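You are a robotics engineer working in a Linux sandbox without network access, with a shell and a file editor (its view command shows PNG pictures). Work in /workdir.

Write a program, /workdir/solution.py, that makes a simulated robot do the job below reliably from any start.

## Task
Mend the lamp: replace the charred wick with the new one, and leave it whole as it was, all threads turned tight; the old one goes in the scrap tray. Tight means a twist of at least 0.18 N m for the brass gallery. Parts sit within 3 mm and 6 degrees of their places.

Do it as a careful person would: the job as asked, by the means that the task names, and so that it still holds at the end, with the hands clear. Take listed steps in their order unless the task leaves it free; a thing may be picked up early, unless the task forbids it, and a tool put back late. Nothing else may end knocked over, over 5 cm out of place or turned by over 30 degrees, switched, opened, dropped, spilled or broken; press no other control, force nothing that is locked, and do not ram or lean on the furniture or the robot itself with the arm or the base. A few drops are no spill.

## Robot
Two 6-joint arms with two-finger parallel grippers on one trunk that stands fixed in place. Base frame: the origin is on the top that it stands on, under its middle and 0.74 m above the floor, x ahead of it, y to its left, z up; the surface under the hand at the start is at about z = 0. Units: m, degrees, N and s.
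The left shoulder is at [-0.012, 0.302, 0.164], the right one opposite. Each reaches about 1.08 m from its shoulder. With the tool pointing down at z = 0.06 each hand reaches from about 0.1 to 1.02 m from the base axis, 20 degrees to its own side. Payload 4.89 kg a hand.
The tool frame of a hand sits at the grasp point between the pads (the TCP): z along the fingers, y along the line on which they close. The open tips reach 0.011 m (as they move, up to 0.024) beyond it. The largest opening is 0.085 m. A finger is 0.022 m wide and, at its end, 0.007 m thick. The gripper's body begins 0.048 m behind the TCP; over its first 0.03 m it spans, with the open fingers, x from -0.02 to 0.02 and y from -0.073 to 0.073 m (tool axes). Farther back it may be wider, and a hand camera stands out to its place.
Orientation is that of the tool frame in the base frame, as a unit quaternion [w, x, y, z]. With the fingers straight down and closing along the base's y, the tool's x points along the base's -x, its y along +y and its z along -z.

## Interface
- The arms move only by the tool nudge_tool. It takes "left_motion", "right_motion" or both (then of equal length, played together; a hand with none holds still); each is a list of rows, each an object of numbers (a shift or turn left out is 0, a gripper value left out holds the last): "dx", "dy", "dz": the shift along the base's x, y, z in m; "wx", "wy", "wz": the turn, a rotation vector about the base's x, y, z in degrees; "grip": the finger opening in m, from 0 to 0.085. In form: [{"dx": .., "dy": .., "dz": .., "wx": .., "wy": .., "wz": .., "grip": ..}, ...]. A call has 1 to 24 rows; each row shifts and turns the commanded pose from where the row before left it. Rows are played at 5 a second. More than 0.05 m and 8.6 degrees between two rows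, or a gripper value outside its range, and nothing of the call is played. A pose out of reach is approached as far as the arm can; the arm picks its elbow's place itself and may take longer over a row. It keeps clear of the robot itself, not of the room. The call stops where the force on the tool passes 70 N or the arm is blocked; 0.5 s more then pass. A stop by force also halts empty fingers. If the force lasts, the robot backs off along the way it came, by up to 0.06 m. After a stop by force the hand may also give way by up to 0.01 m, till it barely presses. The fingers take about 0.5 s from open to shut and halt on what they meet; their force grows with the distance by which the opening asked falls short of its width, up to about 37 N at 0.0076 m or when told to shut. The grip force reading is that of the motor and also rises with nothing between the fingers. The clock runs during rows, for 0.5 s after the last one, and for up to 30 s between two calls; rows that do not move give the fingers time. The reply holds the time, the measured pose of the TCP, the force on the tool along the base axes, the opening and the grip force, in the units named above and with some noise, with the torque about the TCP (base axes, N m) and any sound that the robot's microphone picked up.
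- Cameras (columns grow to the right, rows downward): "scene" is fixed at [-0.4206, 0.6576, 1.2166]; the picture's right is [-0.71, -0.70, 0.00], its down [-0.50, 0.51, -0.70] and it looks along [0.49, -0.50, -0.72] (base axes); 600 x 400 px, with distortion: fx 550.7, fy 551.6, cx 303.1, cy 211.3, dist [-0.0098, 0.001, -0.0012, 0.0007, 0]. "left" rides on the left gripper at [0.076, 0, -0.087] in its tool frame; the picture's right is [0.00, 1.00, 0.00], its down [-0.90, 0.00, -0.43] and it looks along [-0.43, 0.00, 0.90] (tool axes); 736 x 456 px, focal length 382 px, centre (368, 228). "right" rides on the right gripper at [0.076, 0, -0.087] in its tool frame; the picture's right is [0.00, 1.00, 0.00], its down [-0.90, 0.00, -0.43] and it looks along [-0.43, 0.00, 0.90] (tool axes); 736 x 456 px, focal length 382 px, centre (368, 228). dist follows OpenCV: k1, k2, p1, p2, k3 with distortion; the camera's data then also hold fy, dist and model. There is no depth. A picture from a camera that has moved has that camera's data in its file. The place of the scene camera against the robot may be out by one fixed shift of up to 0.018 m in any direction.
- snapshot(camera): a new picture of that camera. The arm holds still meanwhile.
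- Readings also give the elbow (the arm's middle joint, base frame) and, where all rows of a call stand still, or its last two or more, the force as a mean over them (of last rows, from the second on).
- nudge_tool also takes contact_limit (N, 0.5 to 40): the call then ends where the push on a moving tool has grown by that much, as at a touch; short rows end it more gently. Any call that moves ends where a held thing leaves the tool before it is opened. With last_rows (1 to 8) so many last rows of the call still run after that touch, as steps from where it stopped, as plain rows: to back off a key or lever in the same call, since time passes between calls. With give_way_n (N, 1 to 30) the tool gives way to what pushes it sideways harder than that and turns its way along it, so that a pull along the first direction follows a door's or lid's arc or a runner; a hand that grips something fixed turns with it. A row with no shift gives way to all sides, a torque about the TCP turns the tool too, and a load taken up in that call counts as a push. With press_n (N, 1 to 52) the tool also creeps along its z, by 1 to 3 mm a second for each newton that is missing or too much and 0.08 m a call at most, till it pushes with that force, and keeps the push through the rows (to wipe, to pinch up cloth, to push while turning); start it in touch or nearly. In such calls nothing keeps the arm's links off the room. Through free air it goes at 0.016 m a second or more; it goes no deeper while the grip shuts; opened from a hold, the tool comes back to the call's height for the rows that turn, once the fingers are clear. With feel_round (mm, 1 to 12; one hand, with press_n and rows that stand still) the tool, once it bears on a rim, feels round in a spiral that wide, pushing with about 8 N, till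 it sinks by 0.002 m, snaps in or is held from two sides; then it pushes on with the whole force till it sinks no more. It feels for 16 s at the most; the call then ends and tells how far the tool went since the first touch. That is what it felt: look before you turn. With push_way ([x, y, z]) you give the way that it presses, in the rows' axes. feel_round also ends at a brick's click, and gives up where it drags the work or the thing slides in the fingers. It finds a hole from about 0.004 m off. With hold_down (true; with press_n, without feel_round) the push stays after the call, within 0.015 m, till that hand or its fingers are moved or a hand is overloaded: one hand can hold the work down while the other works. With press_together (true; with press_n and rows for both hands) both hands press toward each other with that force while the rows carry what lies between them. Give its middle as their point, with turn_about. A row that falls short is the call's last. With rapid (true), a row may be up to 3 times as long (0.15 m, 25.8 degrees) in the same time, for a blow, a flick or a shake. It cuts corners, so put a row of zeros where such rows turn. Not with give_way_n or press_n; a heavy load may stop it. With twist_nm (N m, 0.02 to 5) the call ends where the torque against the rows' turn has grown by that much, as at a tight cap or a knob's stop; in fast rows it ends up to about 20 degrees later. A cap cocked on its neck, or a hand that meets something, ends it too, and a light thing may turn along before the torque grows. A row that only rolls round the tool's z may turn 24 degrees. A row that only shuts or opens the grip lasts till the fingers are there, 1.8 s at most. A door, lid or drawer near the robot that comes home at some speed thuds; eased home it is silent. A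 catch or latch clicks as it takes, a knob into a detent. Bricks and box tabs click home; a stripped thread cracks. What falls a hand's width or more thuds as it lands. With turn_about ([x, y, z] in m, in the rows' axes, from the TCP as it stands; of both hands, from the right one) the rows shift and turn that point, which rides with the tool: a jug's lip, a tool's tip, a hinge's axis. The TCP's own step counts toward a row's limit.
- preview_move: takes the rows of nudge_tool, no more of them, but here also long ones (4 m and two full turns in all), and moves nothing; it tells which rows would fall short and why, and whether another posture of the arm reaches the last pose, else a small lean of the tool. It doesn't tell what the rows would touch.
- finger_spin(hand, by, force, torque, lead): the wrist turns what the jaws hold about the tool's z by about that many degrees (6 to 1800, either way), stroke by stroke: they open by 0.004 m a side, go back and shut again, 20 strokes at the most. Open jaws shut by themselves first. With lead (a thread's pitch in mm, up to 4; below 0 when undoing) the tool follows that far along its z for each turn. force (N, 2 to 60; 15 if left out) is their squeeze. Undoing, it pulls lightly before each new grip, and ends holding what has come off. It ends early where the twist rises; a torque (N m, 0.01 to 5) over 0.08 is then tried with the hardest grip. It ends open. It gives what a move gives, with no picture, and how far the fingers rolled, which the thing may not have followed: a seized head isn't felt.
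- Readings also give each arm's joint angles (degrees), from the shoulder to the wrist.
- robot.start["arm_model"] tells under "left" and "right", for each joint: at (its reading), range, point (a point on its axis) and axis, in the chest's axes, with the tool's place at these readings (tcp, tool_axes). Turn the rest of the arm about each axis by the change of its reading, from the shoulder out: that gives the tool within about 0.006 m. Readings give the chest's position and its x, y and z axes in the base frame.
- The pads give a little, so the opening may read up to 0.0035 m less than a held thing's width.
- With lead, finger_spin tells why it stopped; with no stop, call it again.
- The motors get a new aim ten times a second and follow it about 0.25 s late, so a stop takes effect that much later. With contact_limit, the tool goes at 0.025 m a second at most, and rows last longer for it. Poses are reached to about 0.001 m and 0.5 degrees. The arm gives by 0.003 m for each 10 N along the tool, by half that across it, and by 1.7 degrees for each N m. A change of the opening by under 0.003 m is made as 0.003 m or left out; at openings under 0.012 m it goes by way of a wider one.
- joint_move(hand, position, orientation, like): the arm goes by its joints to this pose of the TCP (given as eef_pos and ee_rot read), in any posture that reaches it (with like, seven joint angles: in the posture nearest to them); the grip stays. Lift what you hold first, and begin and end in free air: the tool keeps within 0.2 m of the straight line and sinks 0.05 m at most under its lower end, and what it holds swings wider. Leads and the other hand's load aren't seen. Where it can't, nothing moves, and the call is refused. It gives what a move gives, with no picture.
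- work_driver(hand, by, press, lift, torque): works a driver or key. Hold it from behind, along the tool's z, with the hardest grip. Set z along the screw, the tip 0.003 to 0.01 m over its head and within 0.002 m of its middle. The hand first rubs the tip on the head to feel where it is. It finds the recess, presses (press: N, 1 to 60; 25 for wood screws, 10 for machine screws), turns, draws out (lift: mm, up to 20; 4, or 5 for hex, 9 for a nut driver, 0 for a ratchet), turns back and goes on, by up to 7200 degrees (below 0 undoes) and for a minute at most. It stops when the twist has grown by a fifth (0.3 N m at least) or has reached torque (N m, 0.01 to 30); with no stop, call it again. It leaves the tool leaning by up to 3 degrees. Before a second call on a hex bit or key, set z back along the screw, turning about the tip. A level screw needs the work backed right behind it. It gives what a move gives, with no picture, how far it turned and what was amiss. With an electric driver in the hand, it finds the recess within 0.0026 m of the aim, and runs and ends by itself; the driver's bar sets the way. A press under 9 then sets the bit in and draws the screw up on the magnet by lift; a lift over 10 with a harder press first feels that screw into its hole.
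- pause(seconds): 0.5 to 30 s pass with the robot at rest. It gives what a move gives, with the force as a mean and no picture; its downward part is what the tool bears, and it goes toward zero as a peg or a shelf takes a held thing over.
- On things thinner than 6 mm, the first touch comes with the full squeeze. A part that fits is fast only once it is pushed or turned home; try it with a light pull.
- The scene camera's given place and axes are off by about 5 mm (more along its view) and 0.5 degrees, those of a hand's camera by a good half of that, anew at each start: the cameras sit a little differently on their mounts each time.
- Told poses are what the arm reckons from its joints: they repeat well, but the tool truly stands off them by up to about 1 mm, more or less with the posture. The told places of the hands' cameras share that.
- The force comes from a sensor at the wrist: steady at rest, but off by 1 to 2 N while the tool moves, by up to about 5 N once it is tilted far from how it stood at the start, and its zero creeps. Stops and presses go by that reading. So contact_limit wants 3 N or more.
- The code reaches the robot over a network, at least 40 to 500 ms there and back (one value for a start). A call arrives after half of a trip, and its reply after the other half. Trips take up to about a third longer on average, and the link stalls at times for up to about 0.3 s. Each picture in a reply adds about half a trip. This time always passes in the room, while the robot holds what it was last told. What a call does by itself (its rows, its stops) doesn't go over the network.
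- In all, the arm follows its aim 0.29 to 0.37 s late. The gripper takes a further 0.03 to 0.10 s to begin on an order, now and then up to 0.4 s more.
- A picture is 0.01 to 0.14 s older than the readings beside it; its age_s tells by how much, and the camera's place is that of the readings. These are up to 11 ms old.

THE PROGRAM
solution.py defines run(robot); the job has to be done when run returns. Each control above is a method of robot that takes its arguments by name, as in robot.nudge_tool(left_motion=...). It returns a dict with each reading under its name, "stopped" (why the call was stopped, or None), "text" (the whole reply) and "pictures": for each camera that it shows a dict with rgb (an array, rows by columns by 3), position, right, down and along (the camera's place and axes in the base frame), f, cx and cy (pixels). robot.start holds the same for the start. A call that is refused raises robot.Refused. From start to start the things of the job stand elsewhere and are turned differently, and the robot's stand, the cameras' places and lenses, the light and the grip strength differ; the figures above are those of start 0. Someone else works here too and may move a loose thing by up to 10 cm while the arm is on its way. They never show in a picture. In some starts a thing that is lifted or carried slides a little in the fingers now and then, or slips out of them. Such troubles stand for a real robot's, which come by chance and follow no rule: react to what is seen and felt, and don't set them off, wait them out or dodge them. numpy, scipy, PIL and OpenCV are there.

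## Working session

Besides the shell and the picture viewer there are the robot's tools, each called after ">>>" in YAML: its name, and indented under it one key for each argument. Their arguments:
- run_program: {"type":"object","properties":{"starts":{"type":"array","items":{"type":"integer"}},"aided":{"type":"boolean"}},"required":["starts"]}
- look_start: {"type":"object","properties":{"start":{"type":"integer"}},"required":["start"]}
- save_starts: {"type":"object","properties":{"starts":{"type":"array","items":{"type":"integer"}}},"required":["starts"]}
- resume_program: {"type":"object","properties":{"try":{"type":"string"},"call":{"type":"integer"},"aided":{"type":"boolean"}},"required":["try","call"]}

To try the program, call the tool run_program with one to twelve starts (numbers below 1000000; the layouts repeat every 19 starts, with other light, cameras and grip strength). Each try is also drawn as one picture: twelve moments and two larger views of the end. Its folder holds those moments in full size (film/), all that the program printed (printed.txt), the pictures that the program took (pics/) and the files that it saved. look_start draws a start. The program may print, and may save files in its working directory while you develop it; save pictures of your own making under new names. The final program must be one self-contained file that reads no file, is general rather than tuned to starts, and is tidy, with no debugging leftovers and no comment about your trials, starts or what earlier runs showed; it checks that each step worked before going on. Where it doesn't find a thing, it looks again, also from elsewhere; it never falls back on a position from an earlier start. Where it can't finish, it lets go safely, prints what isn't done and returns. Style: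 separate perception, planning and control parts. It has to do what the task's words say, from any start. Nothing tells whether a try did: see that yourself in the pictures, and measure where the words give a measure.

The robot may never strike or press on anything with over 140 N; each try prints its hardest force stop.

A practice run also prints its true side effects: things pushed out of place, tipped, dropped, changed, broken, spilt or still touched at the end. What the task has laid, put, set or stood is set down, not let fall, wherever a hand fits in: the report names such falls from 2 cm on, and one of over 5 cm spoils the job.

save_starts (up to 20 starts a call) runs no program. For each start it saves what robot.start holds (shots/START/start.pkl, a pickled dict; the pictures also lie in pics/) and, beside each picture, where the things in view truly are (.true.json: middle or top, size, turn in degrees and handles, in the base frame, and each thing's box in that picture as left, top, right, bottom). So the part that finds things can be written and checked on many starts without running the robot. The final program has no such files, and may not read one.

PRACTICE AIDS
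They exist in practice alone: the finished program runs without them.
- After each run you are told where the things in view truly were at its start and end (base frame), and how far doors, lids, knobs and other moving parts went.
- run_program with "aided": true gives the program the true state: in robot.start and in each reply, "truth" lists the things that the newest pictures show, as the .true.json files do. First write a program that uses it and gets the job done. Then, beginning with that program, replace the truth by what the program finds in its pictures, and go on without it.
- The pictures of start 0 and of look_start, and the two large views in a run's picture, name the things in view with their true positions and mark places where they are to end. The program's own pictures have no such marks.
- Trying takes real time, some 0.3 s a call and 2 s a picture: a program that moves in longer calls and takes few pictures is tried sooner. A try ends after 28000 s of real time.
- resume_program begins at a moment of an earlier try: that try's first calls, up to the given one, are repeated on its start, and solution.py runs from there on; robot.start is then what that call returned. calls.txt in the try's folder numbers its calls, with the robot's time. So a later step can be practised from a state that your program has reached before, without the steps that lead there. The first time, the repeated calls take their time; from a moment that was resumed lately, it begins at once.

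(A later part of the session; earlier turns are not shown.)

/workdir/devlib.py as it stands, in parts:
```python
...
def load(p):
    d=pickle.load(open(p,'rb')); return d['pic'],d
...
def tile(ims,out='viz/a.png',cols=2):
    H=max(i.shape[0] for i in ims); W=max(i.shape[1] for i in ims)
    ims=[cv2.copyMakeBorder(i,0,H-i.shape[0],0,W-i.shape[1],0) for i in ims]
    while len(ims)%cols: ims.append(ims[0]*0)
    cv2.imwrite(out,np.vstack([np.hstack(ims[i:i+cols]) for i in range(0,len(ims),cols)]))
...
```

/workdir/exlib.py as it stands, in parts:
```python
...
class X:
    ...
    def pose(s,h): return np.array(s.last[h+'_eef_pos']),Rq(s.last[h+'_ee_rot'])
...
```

View /workdir/viz/a.png

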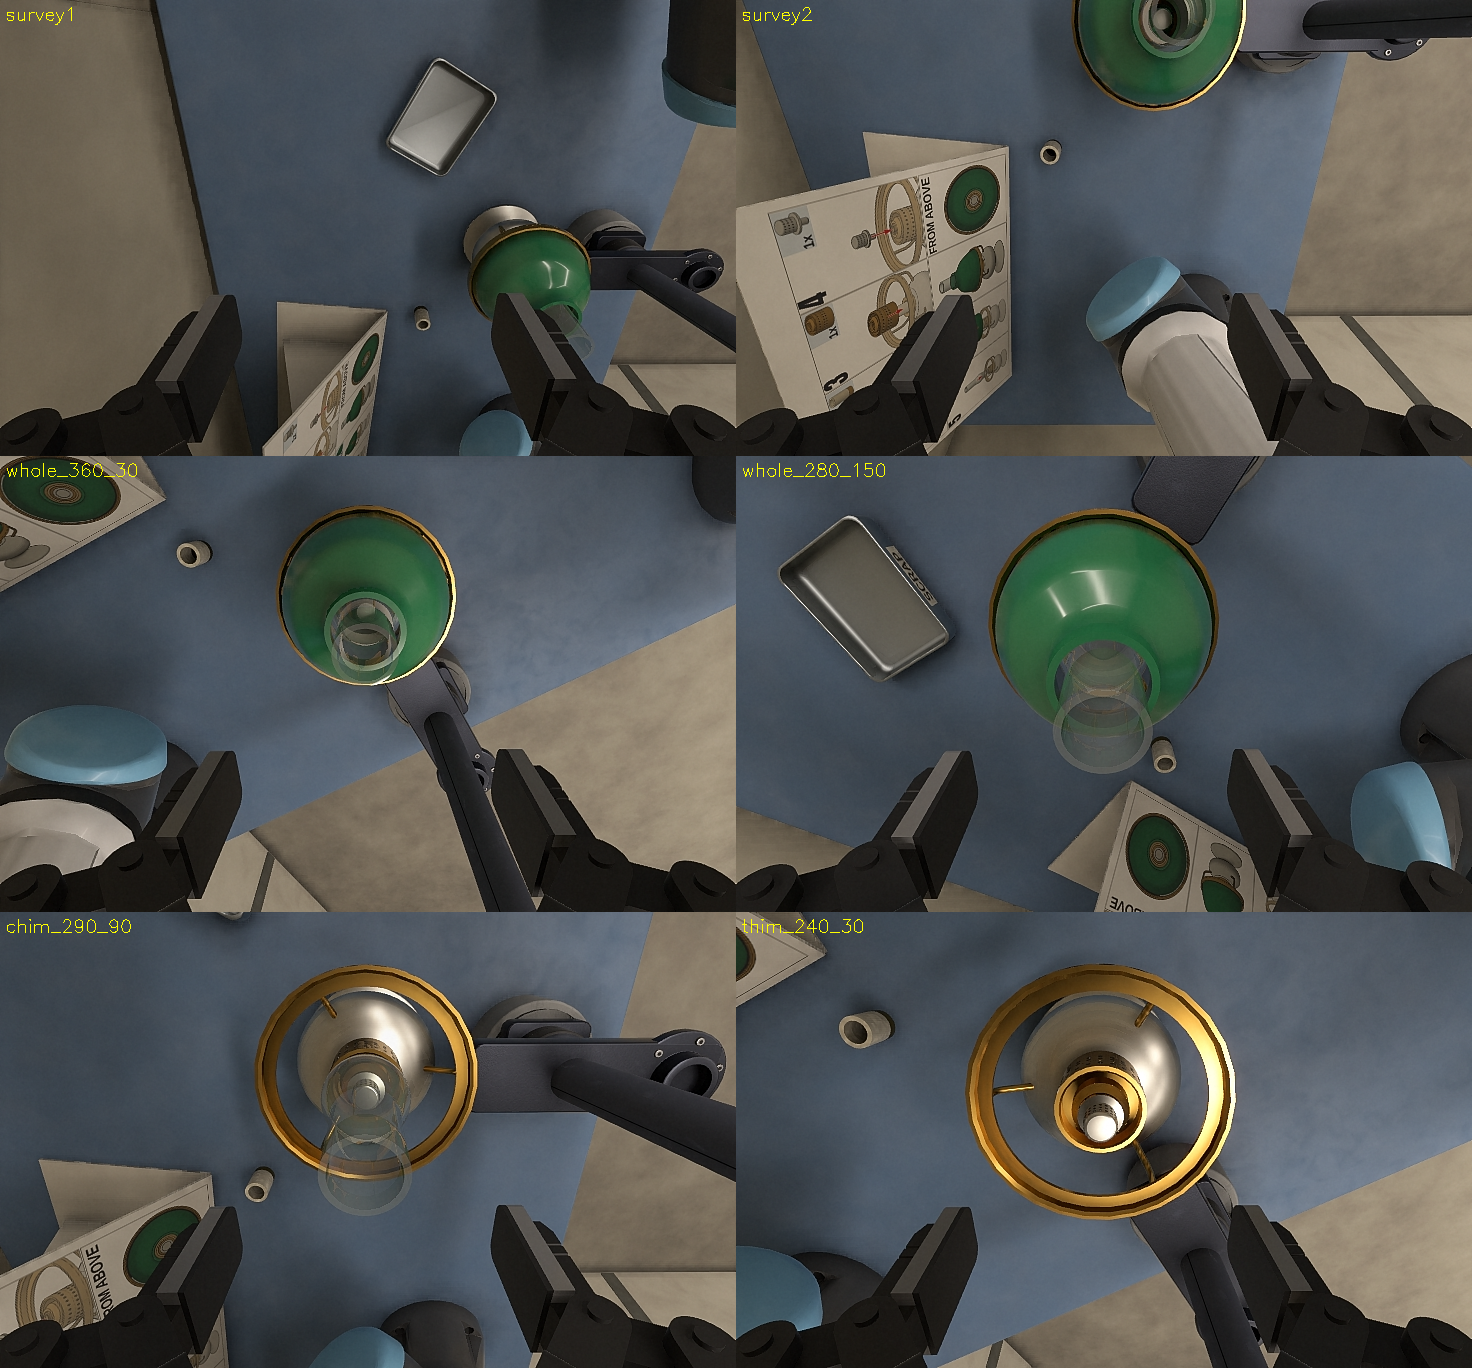

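View /workdir/viz/b.png

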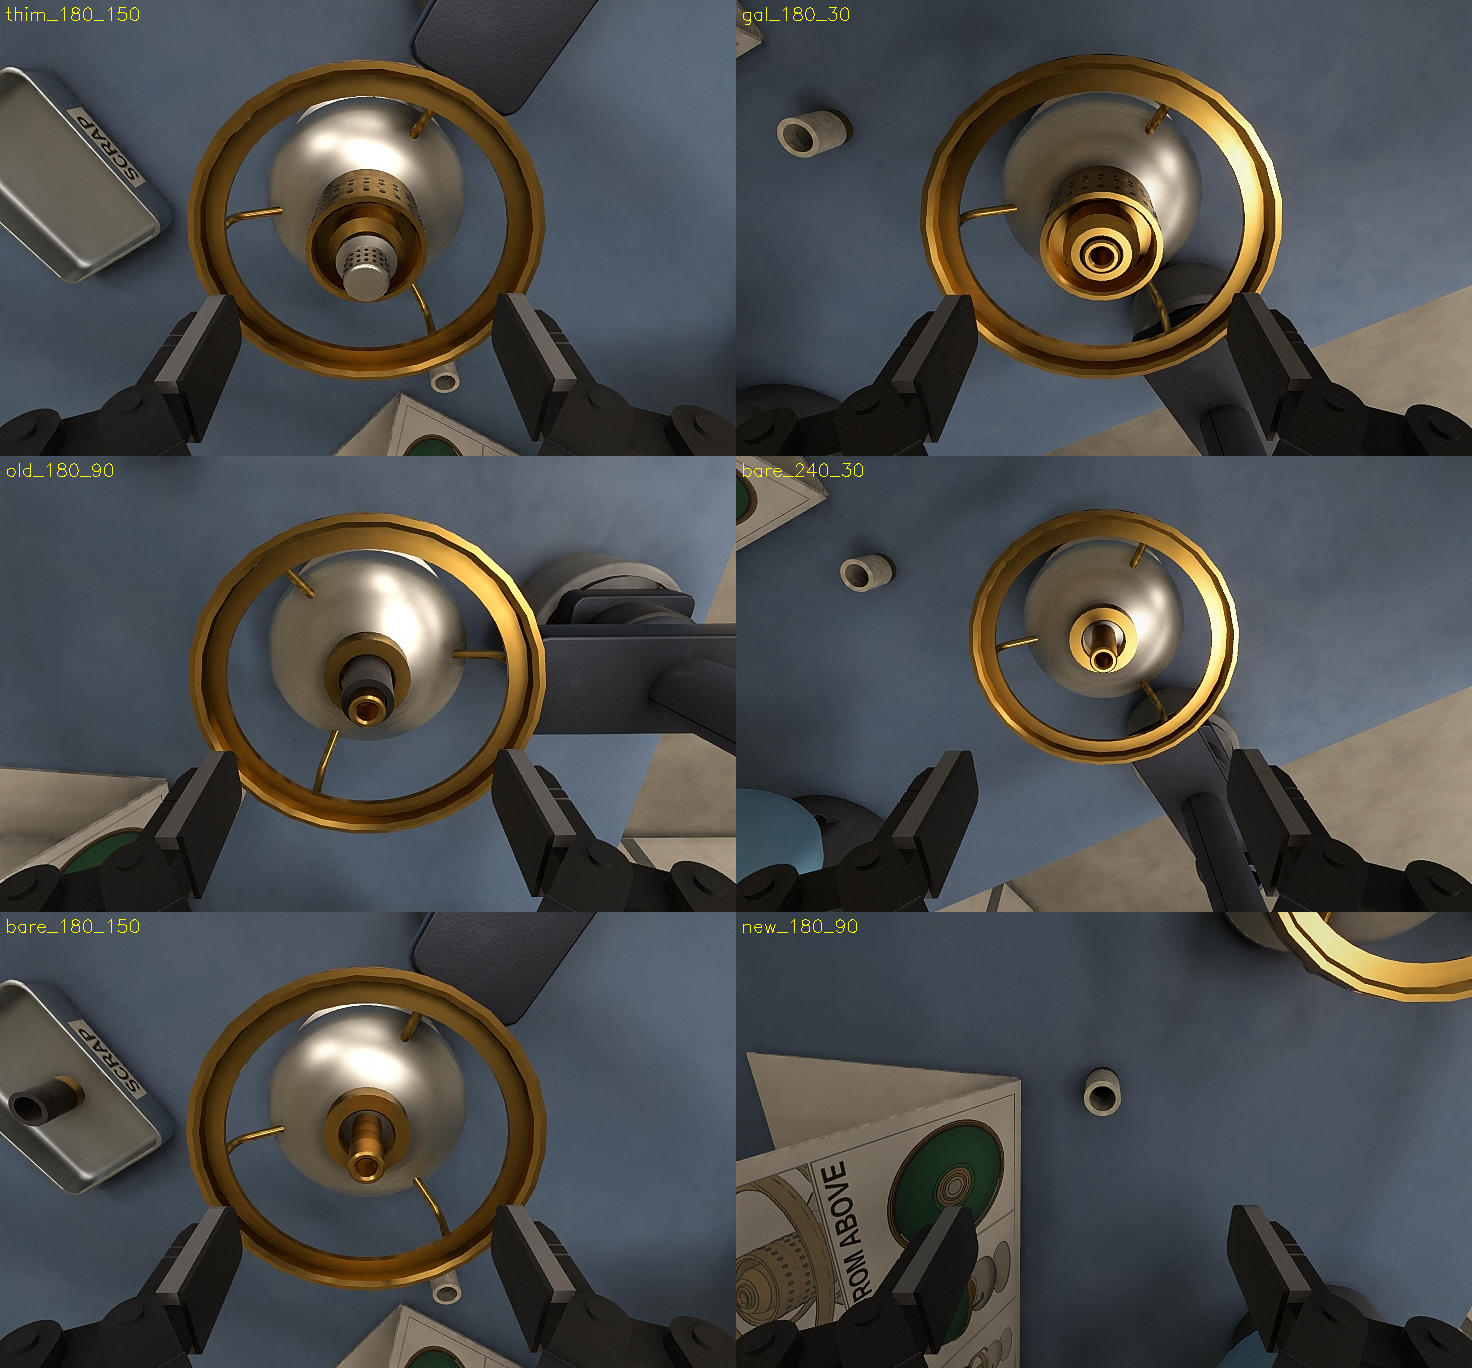

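View /workdir/viz/c.png

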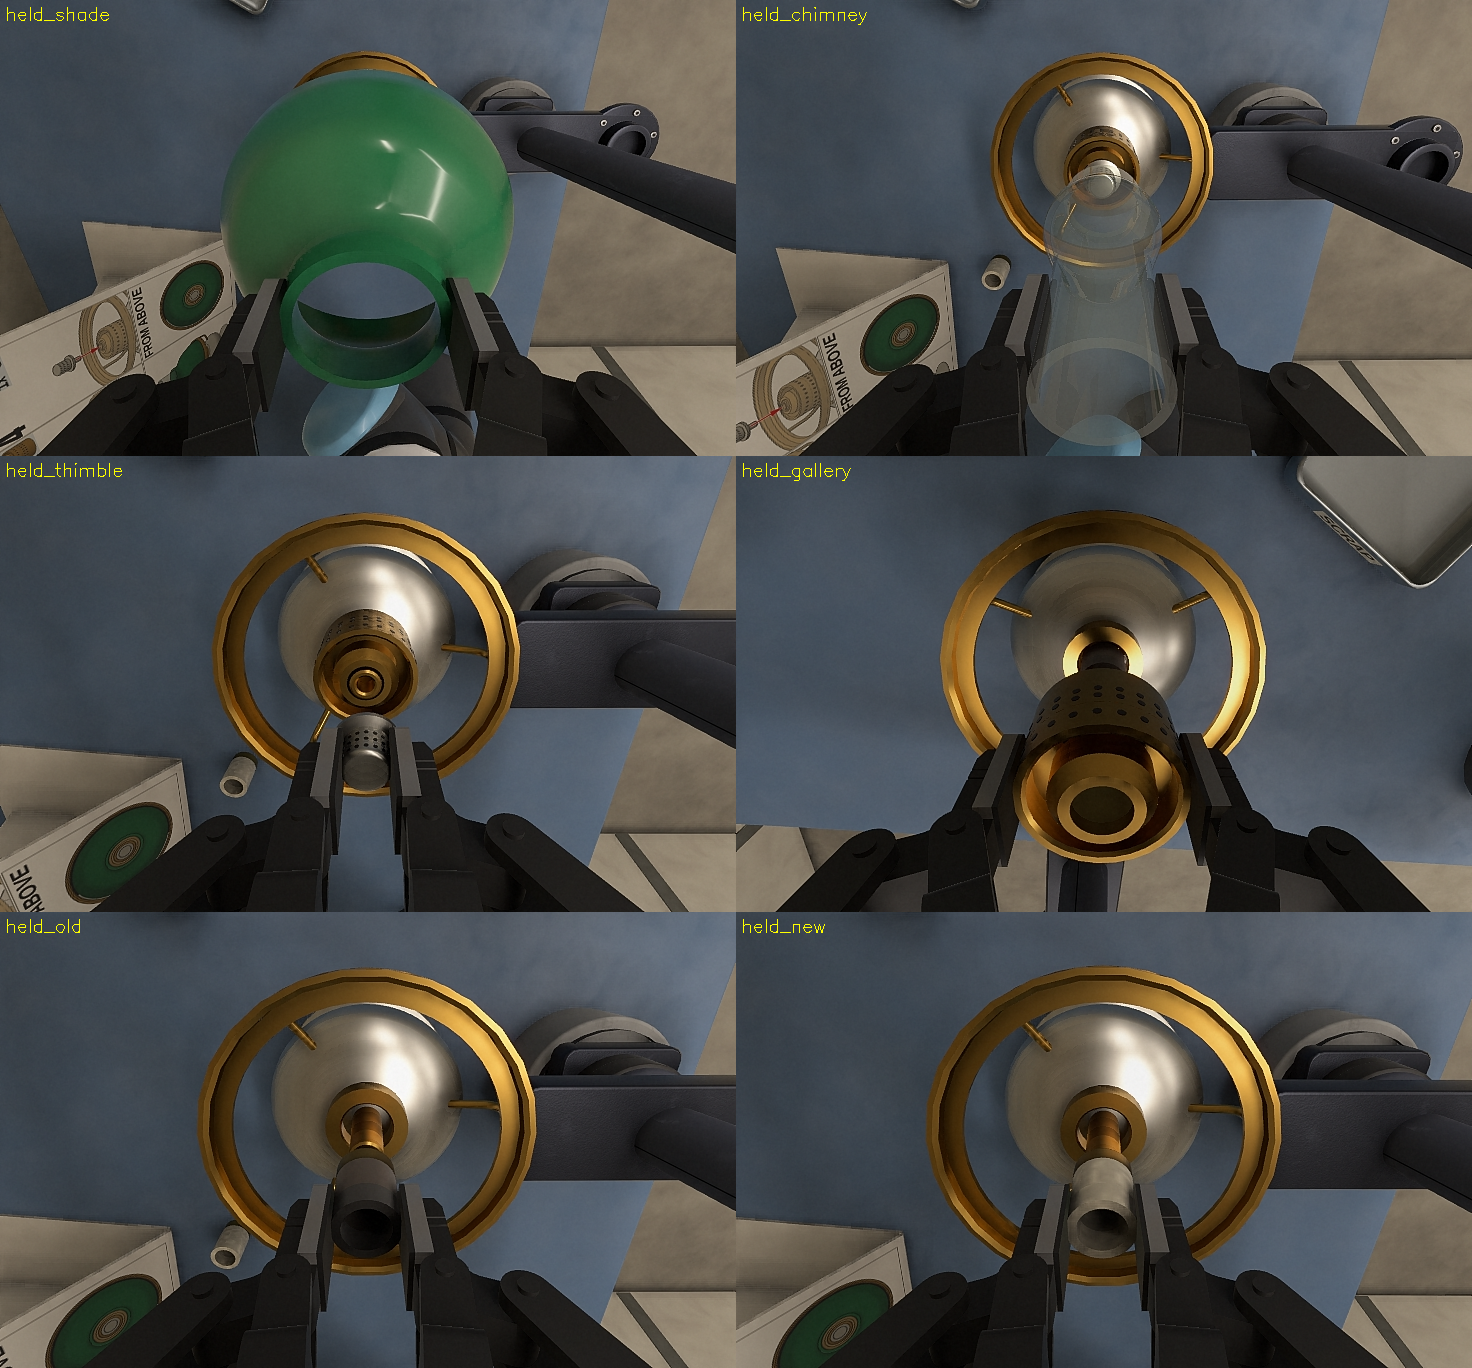

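View /workdir/viz/d.png

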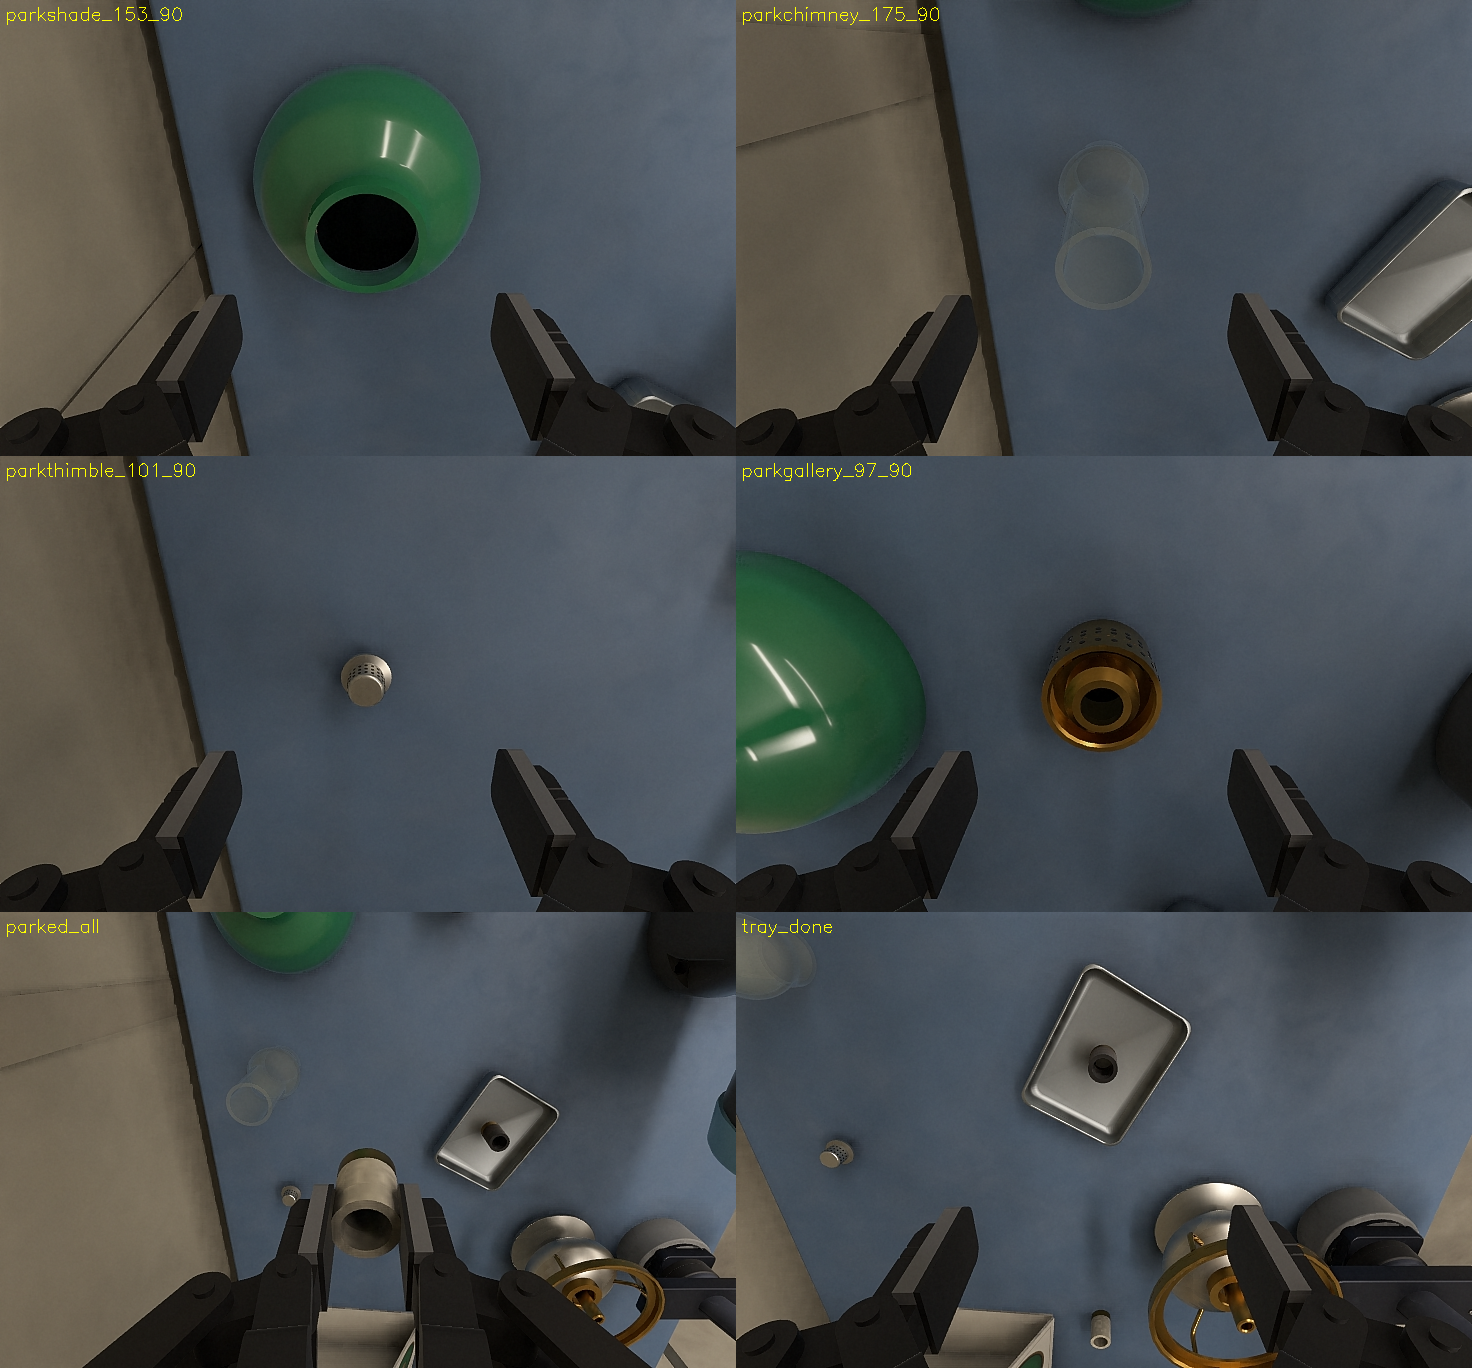

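```bash
cd /workdir; mkdir -p src; cat > src/a_head.py <<'EOF'
"""Mend the oil lamp: take it apart, change the wick and build it up again.

The file has four parts: what the things look like, perception, planning and
control, followed by the job that ties them together. Lengths are in metres,
angles in degrees, and places in the robot's base frame.
"""
from dataclasses import dataclass

import cv2
import numpy as np
from scipy.spatial.transform import Rotation

UP = np.array([0.0, 0.0, 1.0])


def unit(v):
    return v / np.linalg.norm(v, axis=-1, keepdims=True)


def heading(degrees):
    """The level unit vector at this angle from the base's x axis."""
    a = np.radians(degrees)
    return np.array([np.cos(a), np.sin(a), 0.0])


def bearing(v):
    """The angle of a vector from the base's x axis, seen from above."""
    return float(np.degrees(np.arctan2(v[1], v[0])))


def wrap(degrees):
    return (degrees + 180.0) % 360.0 - 180.0


def turn(vector):
    """The rotation matrix of a rotation vector in degrees."""
    return Rotation.from_rotvec(vector, degrees=True).as_matrix()


def level(p, z=0.0):
    """The point at height z straight above or below p."""
    return np.array([p[0], p[1], z], float)


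def tipped(axis):
    """The shortest rotation that takes the upright direction to this axis."""
    hinge = np.cross(UP, axis)
    sine = np.linalg.norm(hinge)
    if sine < 1e-9:
        return np.eye(3) if axis[2] > 0 else turn([180.0, 0.0, 0.0])
    return turn(hinge / sine * np.degrees(np.arctan2(sine, axis[2])))


def tilt_of(axis):
    return float(np.degrees(np.arccos(np.clip(axis[2], -1.0, 1.0))))

EOF
python -c "
from devlib import *
ims=[]
for run in ['runs/014_start1','runs/014_start35']:
  for n,c in [('bare_180_30',(368,230)),('gal_180_150',(368,235)),('thim_180_30',(368,235))]:
    im=load(f'{run}/{n}.pkl')[0]['rgb'][:,:,::-1]
    im=im[c[1]-80:c[1]+80,c[0]-80:c[0]+80]
    ims.append(cv2.resize(np.ascontiguousarray(im),None,fx=3.2,fy=3.2,interpolation=cv2.INTER_CUBIC))
tile(ims,'viz/a.png',3)
p,d=load('runs/014_start1/held_gallery.pkl'); print({k:v for k,v in p.items() if k!='rgb'}); print(d['truth']); print(d['read']['text'])
"
```

```text
{'position': array([0.2255, 0.0062, 0.2857]), 'right': array([ 0.0855, -0.9963, -0.0012]), 'down': array([-0.8986, -0.0776,  0.4318]), 'along': array([-0.4303, -0.0358, -0.902 ]), 'f': 381.7, 'cx': 368.0, 'cy': 228.0, 'age_s': 0.043}
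[{'name': 'new wick', 'centre': [0.269, 0.144, 0.018], 'size': [0.024, 0.024, 0.036], 'yaw': 140.0, 'tilt': 0, 'foot_top_z': [0.0, 0.036]}, {'name': 'glass chimney', 'centre': [0.518, -0.27, 0.068], 'size': [0.06, 0.058, 0.135], 'yaw': -90.0, 'tilt': 0, 'foot_top_z': [0.0, 0.135]}, {'name': 'green shade', 'centre': [0.499, -0.439, 0.044], 'size': [0.144, 0.142, 0.088], 'yaw': -90.0, 'tilt': 0, 'foot_top_z': [0.0, 0.088]}, {'name': 'brass gallery', 'centre': [0.149, 0.0, 0.185], 'size': [0.054, 0.054, 0.042], 'yaw': -37.0, 'tilt': 0, 'foot_top_z': [0.163, 0.206]}, {'name': 'charred wick', 'centre': [0.149, -0.001, 0.103], 'size': [0.024, 0.024, 0.036], 'yaw': -84.0, 'tilt': 0, 'foot_top_z': [0.085, 0.121]}, {'name': 'scrap tray', 'top': [0.264, -0.187, 0.004], 'size': [0.12, 0.09], 'yaw': -120.0}, {'name': 'oil lamp font', 'centre': [0.149, -0.001, 0.065], 'size': [0.156, 0.154, 0.13], 'yaw': -83.0, 'tilt': 0, 'foot_top_z': [0.0, 0.13]}, {'name': 'scrap tray', 'centre': [0.264, -0.187, 0.013], 'size': [0.13, 0.1, 0.025], 'yaw': -120.0, 'tilt': 0, 'foot_top_z': [0.0, 0.025]}]
time_s: 212.3
left_eef_pos: [0.4199, 0.5199, 0.5003]
left_ee_rot: [0.0, 0.0, 1.0, 0.0]
left_contact_force: [0.4, -1.0, -0.3]
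left_ft_torque: [0.14, 0.06, -0.01]
left_opening: 0.0852
left_grip_force: 0.0
left_joint angles: [-36.5, -14.4, 0.0, 79.2, 64.8, 90.0, -36.5]
left_elbow: [-0.021, 0.351, 0.576]
right_eef_pos: [0.1495, -0.0004, 0.1991]
right_ee_rot: [-0.001, 0.999, 0.043, -0.001]
right_contact_force: [-0.3, -0.1, -1.5]
right_ft_torque: [0.02, -0.05, -0.02]
right_opening: 0.0541
right_grip_force: 27.6
right_joint angles: [59.7, -7.7, 0.0, 119.3, 111.6, 89.9, -125.2]
right_elbow: [0.0249, -0.4661, 0.585]
right joints allow a turn about the tool's z of: [300.0, -50.0]
chest position: [-0.0, 0.0, 0.164]
chest axes: [[1.0, 0.0, 0.0], [0.0, 1.0, 0.0], [0.0, 0.0, 1.0]]
head pan, tilt: [-1.9, 60.7]
```

View /workdir/viz/a.png

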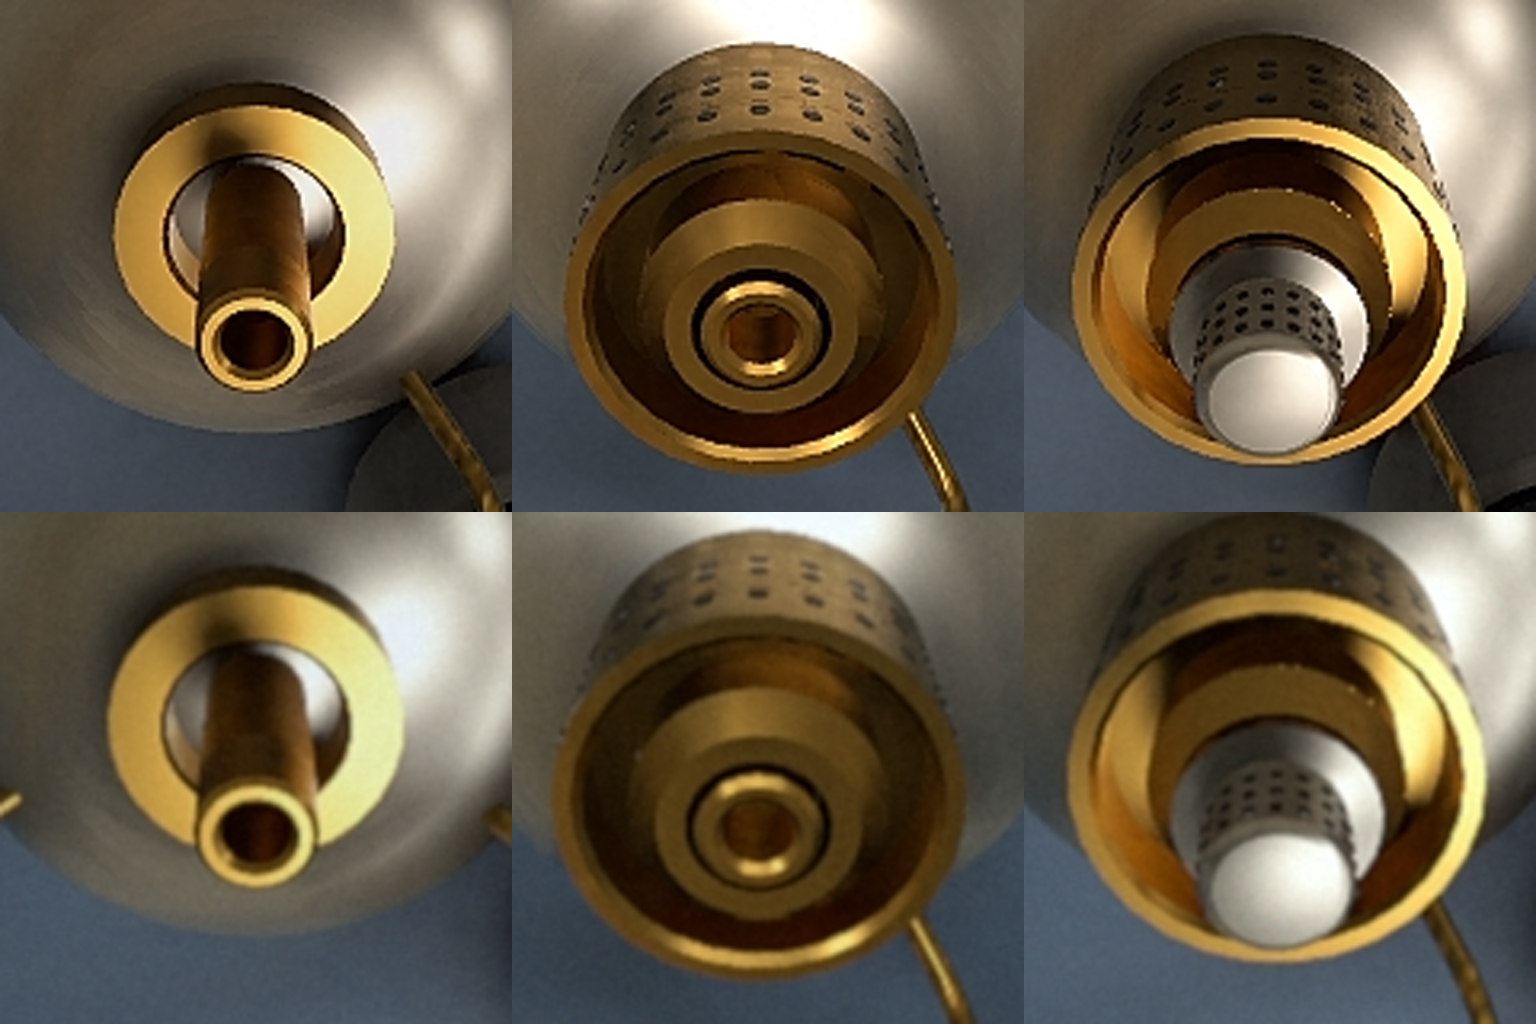

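```bash
cd /workdir; cat > src/b_things.py <<'EOF'

# ---------------------------------------------------------------------------
# The things
# ---------------------------------------------------------------------------

class Shape:
    """A solid of revolution that stands on z = 0.

    An outline runs anticlockwise round a cut through the solid, as corners
    (radius, height) in millimetres. A corner with a third value is a rim that
    shows as a line in pictures. Glass outlines hide nothing behind them.
    """
    CELL = 0.00025

    def __init__(self, *outlines, glass=()):
        self.outlines, self.glass = list(outlines), list(glass)
        loops = [np.array([c[:2] for c in o]) / 1000.0 for o in self.outlines + self.glass]
        self.corners = np.vstack(loops)
        self.sides = np.vstack([np.roll(o, -1, axis=0) - o for o in loops])
        self.sides_before = np.vstack([o - np.roll(o, 1, axis=0) for o in loops])
        self.rims = np.array([len(c) > 2 for o in self.outlines + self.glass for c in o])
        self.radius, self.height = self.corners.max(axis=0)
        solid = np.zeros((int(self.height / self.CELL) + 4, int(self.radius / self.CELL) + 4), np.uint8)
        for loop in loops[:len(self.outlines)]:
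            cv2.fillPoly(solid, [np.round(loop / self.CELL).astype(np.int32)], 1)
        self.solid = cv2.erode(solid, np.ones((3, 3), np.uint8)).astype(bool)

    def carrying(self, other, height):
        """This shape with another one standing on its axis at the given height."""
        def raised(outlines):
            return [[(c[0], c[1] + 1000.0 * height) + c[2:] for c in o] for o in outlines]
        return Shape(*self.outlines, *raised(other.outlines), glass=self.glass + raised(other.glass))

    def edges(self, eye, spacing):
        """Points and directions of the rims and contours that show from the eye."""
        points, directions = [], []
        reach, facing = np.hypot(eye[0], eye[1]), np.arctan2(eye[1], eye[0])
        for (r, z), side, before, rim in zip(self.corners, self.sides, self.sides_before, self.rims):
            if r > 0:
                a = np.linspace(0, 2 * np.pi, int(np.clip(2 * np.pi * r / spacing, 24, 144)), endpoint=False)
                front = [s[1] * (reach * np.cos(a) - r) - s[0] * (eye[2] - z) > 0 for s in (side, before)]
                a = a[(front[0] | front[1]) if rim else (front[0] ^ front[1])] + facing
                points.append(np.c_[r * np.cos(a), r * np.sin(a), np.full(len(a), z)])
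                directions.append(np.c_[-np.sin(a), np.cos(a), np.zeros(len(a))])
            count = int(np.linalg.norm(side) / spacing)
            if count and side[1] > 1e-6:
                cosine = (r + side[0] / side[1] * (eye[2] - z)) / max(reach, 1e-6)
                along = (np.arange(count)[:, None] + 0.5) / count * side + (r, z)
                for a in facing + np.arccos(cosine) * np.array([-1, 1]) if abs(cosine) < 1 else ():
                    spin = np.array([[np.cos(a), np.sin(a), 0.0], UP])
                    points.append(along @ spin)
                    directions.append(np.tile(unit(side) @ spin, (count, 1)))
        points, directions = np.vstack(points), np.vstack(directions)
        shown = ~self.hides(points, eye)
        return points[shown], directions[shown]

    def hides(self, points, eye):
        """Whether the solid lies between each point and the eye."""
        steps = np.arange(0.001, np.hypot(2 * self.radius, self.height), 0.0012, dtype=np.float32)
        rays = unit(eye - points).astype(np.float32)
        way = points.astype(np.float32)[:, None] + rays[:, None] * steps[:, None]
        rows = np.clip(way[..., 2] / self.CELL + 0.5, -1, self.solid.shape[0] - 1)
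        columns = np.minimum(np.hypot(way[..., 0], way[..., 1]) / self.CELL + 0.5, self.solid.shape[1] - 1)
        return self.solid[np.floor(rows).astype(int), columns.astype(int)].any(axis=1)


RIM = "rim"
FONT = Shape(
    [(0, 0), (58, 0), (58, 4), (20, 22), (20, 30), (45, 40), (56, 52), (56, 64), (48, 77), (34, 85),
     (21, 89), (21, 97, RIM), (13.5, 97, RIM), (13.5, 85), (7.5, 85), (7.5, 129), (6.5, 130),
     (4.5, 129, RIM), (4.5, 100), (0, 100)],
    [(64, 111), (77.6, 111), (77.6, 121, RIM), (74.6, 121, RIM), (74.6, 115), (63.7, 115, RIM)])
WICK = Shape([(8.5, 0), (11.8, 0, RIM), (11.8, 36, RIM), (8.5, 36, RIM)])
GALLERY = Shape([(14, 0), (17, 0), (17, 12), (26.5, 12, RIM), (26.5, 36, RIM), (23.5, 36, RIM), (23, 25),
                 (16.5, 25), (16.5, 37, RIM), (12, 43, RIM), (9, 43, RIM), (9, 37), (14, 35)])
THIMBLE = Shape([(0, 0), (4, 0), (4, 12), (13, 12), (13, 13.5, RIM), (9, 15), (9, 29, RIM), (8, 30), (0, 30)])
CHIMNEY = Shape(glass=[[(18, 0), (21, 0), (21, 14), (27, 28), (29, 40), (26, 54), (20, 72), (19, 135, RIM),
                        (16, 135, RIM), (16, 72)]])
SHADE = Shape([(68, 0), (72, 0, RIM), (71, 12), (66, 28), (57, 44), (44, 58), (27.5, 70), (27.5, 88, RIM),
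               (23.5, 88, RIM), (23.5, 69, RIM), (41, 56), (54, 42), (63, 27)])
EOF
cat > src/c_percep.py <<'EOF'

# ---------------------------------------------------------------------------
# Perception
# ---------------------------------------------------------------------------

@dataclass
class Pose:
    """Where a round thing is: the middle of its foot and the way its axis points."""
    foot: np.ndarray
    axis: np.ndarray

    def moved(self, change):
        """Shifted by the first three values, and its axis tipped by the last two."""
        return Pose(self.foot + change[:3], unit(self.axis + tipped(self.axis)[:, :2] @ change[3:5]))

    def at(self, height):
        return self.foot + self.axis * height


def standing(foot):
    return Pose(np.array(foot, float), UP)


class View:
    """A picture with its camera, and what is drawn from it: edges and colours."""

    def __init__(self, picture, mount=np.zeros(6), hand=()):
        self.rgb = picture["rgb"]
        self.told_axes = np.array([picture[k] for k in ("right", "down", "along")], float)
        self.told_eye = np.array(picture["position"], float)
        self.focal = np.array([picture["f"], picture.get("fy", picture["f"])], float)
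        self.centre = np.array([picture["cx"], picture["cy"]], float) - 0.5
        self.distortion = picture.get("dist")
        self.mount_at(mount)
        self.open = np.ones(self.rgb.shape[:2], np.uint8)
        for corners in hand:
            cv2.fillConvexPoly(self.open, cv2.convexHull(self.project(corners).astype(np.int32)), 0)
        self.open[[0, -1]] = self.open[:, [0, -1]] = 0
        self.open = self.open.astype(bool)
        self.light = np.log(self.rgb.astype(np.float32) + 20.0)
        self.slopes = self._slopes(0.7)
        self._grain = {}

    def mount_at(self, mount):
        """Corrects the told camera by a shift and a turn, both in its own axes."""
        self.eye = self.told_eye + mount[:3] @ self.told_axes
        self.axes = turn(mount[3:]) @ self.told_axes

    def project(self, points):
        local = (points - self.eye) @ self.axes.T
        flat = local[..., :2] / np.maximum(local[..., 2:], 1e-3)
        if self.distortion is not None:
            square = np.minimum((flat ** 2).sum(axis=-1, keepdims=True), 2.0)
            flat = flat * (1 + square * (self.distortion[0] + square * self.distortion[1]))
        return flat * self.focal + self.centre

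    def index(self, pixels):
        """Rows and columns of the nearest pixels; those outside fall on the border."""
        rows, columns = self.open.shape
        return (np.clip(pixels[..., 1] + 0.5, 0, rows - 1).astype(int),
                np.clip(pixels[..., 0] + 0.5, 0, columns - 1).astype(int))

    def _slopes(self, blur):
        smooth = cv2.GaussianBlur(self.light, (0, 0), blur)
        return [cv2.Scharr(smooth, cv2.CV_32F, *order, scale=1 / 32) for order in ((1, 0), (0, 1))]

    def grain(self, spread):
        """For each pixel the doubled angle of the edge there, of length one if it is clear."""
        if spread not in self._grain:
            x, y = self.slopes
            parts = np.dstack([(x * x - y * y).sum(2), (2 * x * y).sum(2), (x * x + y * y).sum(2)])
            parts /= parts[..., 2:] + 6.0 * np.percentile(parts[::4, ::4, 2], 35)
            self._grain[spread] = cv2.GaussianBlur(parts[..., :2] * self.open[..., None], (0, 0), spread)
        return self._grain[spread]

    def outline(self, shape, pose, pixels_apart=2.5):
        """The shape's edges in this picture: points in its own frame, and pixel normals."""
        frame = tipped(pose.axis)
        spacing = pixels_apart * np.linalg.norm(self.eye - pose.at(shape.height / 2)) / self.focal[0]
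        points, directions = shape.edges((self.eye - pose.foot) @ frame, spacing)
        world = pose.foot + points @ frame.T
        along = unit(self.project(world + 1e-4 * directions @ frame.T) - self.project(world) + 1e-9)
        return points, np.c_[-along[:, 1], along[:, 0]]

    def nearest_edges(self, pixels, normals, reach):
        """Per pixel the best edge along its normal: how far off it is, and how clear."""
        steps = np.arange(-reach - 0.25, reach + 0.3, 0.25)
        line = (pixels[:, None] + normals[:, None] * steps[:, None]).astype(np.float32)
        x, y = (cv2.remap(s, line[..., 0], line[..., 1], cv2.INTER_CUBIC) for s in self.slopes)
        nx, ny = normals[:, 0, None, None], normals[:, 1, None, None]
        across, along = np.linalg.norm(x * nx + y * ny, axis=2), np.linalg.norm(y * nx - x * ny, axis=2)
        peak = (across[:, 1:-1] >= across[:, :-2]) & (across[:, 1:-1] > across[:, 2:])
        merit = np.sqrt(across[:, 1:-1]) * peak * np.exp(-0.5 * (steps[1:-1] / reach) ** 2)
        each, best = np.arange(len(pixels)), merit.argmax(axis=1) + 1
        low, top, high = (across[each, best + k] for k in (-1, 0, 1))
        off = steps[best] + 0.125 * np.clip((high - low) / (2 * top - low - high + 1e-9), -1, 1)
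        clear = (top ** 2 - along[each, best] ** 2) / (top ** 2 + along[each, best] ** 2 + 0.012 ** 2)
        return off, np.maximum(clear, 0) * (merit.max(axis=1) > 0) * self.open[self.index(pixels)]
EOF
cat > dev_dims.py <<'EOF'
import sys,glob
from devlib import *
exec(open('src/a_head.py').read()+open('src/b_things.py').read()+open('src/c_percep.py').read())
from scipy.optimize import least_squares
def draw(view,shape,pose,zoom=4,pad=12,box=None):
    pts,n=view.outline(shape,pose,2.0)
    px=view.project(pose.foot+pts@tipped(pose.axis).T)
    im=cv2.resize(np.ascontiguousarray(view.rgb[:,:,::-1]),None,fx=zoom,fy=zoom,interpolation=cv2.INTER_CUBIC)
    im=(255*(im/255.)**0.75).astype(np.uint8)
    for q in (px+0.5)*zoom-0.5: cv2.circle(im,(int(round(q[0])),int(round(q[1]))),1,(0,0,255),-1)
    lo=np.maximum(((px.min(0)-pad)*zoom).astype(int),0); hi=((px.max(0)+pad)*zoom).astype(int)
    if box: lo,hi=np.array(box[:2])*zoom,np.array(box[2:])*zoom
    return im[lo[1]:hi[1],lo[0]:hi[0]]
def tr(d,name):
    t=[t for t in d['truth'] if t['name']==name and 'centre' in t][0]
    return np.array([t['centre'][0],t['centre'][1],t['foot_top_z'][0]])
EOF
python -c "
from dev_dims import *
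for run in ['1','16','20','35']:
  for n in ['whole_360_30','thim_240_30','thim_180_30','gal_180_30','old_180_90','bare_240_30','bare_180_30']:
    p,d=load(f'runs/014_start{run}/{n}.pkl'); print(run,n,p['f'],[(t['centre'],t['yaw']) for t in d['truth'] if t['name']=='oil lamp font'], (p['position']-d['read']['right_eef_pos']).round(4))
"
```

```text
1 whole_360_30 381.7 [([0.15, 0.0, 0.065], -90.0)] [ 0.0659 -0.0378  0.0867]
1 thim_240_30 381.7 [([0.15, 0.0, 0.065], -90.0)] [ 0.0661 -0.0376  0.0871]
1 thim_180_30 381.7 [([0.15, 0.0, 0.065], -90.0)] [ 0.0663 -0.038   0.0868]
1 gal_180_30 381.7 [([0.15, 0.0, 0.065], -90.0)] [ 0.0664 -0.0381  0.0867]
1 old_180_90 381.7 [([0.149, -0.001, 0.065], -83.0)] [-0.0003 -0.0762  0.087 ]
1 bare_240_30 381.7 [([0.149, -0.001, 0.065], -83.0)] [ 0.0663 -0.0381  0.087 ]
1 bare_180_30 381.7 [([0.149, -0.001, 0.065], -83.0)] [ 0.0662 -0.0382  0.0865]
16 whole_360_30 381.7 [([0.15, 0.05, 0.065], -90.0)] [ 0.0666 -0.0382  0.0866]
16 thim_240_30 381.7 [([0.15, 0.05, 0.065], -90.0)] [ 0.0661 -0.038   0.0868]
16 thim_180_30 381.7 [([0.15, 0.05, 0.065], -90.0)] [ 0.0661 -0.0388  0.0867]
16 gal_180_30 381.7 [([0.15, 0.05, 0.065], -90.0)] [ 0.0657 -0.0379  0.0872]
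16 old_180_90 381.7 [([0.149, 0.049, 0.065], -90.0)] [-0.0001 -0.0763  0.087 ]
16 bare_240_30 381.7 [([0.149, 0.049, 0.065], -90.0)] [ 0.0662 -0.0379  0.0869]
16 bare_180_30 381.7 [([0.149, 0.049, 0.065], -90.0)] [ 0.066  -0.0373  0.0867]
20 whole_360_30 381.7 [([0.15, 0.0, 0.065], -90.0)] [ 0.0662 -0.0382  0.0867]
20 thim_240_30 381.7 [([0.15, 0.0, 0.065], -90.0)] [ 0.0664 -0.0379  0.0867]
20 thim_180_30 381.7 [([0.15, 0.0, 0.065], -90.0)] [ 0.0663 -0.0384  0.0863]
20 gal_180_30 381.7 [([0.15, 0.0, 0.065], -90.0)] [ 0.0665 -0.038   0.0868]
20 old_180_90 381.7 [([0.149, -0.001, 0.065], -73.0)] [-0.0004 -0.0762  0.0865]
20 bare_240_30 381.7 [([0.149, -0.001, 0.065], -73.0)] [ 0.0661 -0.0381  0.087 ]
20 bare_180_30 381.7 [([0.149, -0.001, 0.065], -73.0)] [ 0.0661 -0.0388  0.0866]
35 whole_360_30 381.7 [([0.15, 0.05, 0.065], -90.0)] [ 0.0662 -0.0381  0.087 ]
35 thim_240_30 381.7 [([0.15, 0.05, 0.065], -90.0)] [ 0.0665 -0.0382  0.0862]
35 thim_180_30 381.7 [([0.15, 0.05, 0.065], -90.0)] [ 0.0666 -0.0381  0.0868]
35 gal_180_30 381.7 [([0.15, 0.05, 0.065], -90.0)] [ 0.0661 -0.0379  0.0869]
35 old_180_90 381.7 [([0.149, 0.05, 0.065], -62.0)] [ 0.0001 -0.0764  0.0867]
35 bare_240_30 381.7 [([0.149, 0.05, 0.065], -62.0)] [ 0.0662 -0.0378  0.0868]
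35 bare_180_30 381.7 [([0.149, 0.05, 0.065], -62.0)] [ 0.0663 -0.0384  0.0868]
```

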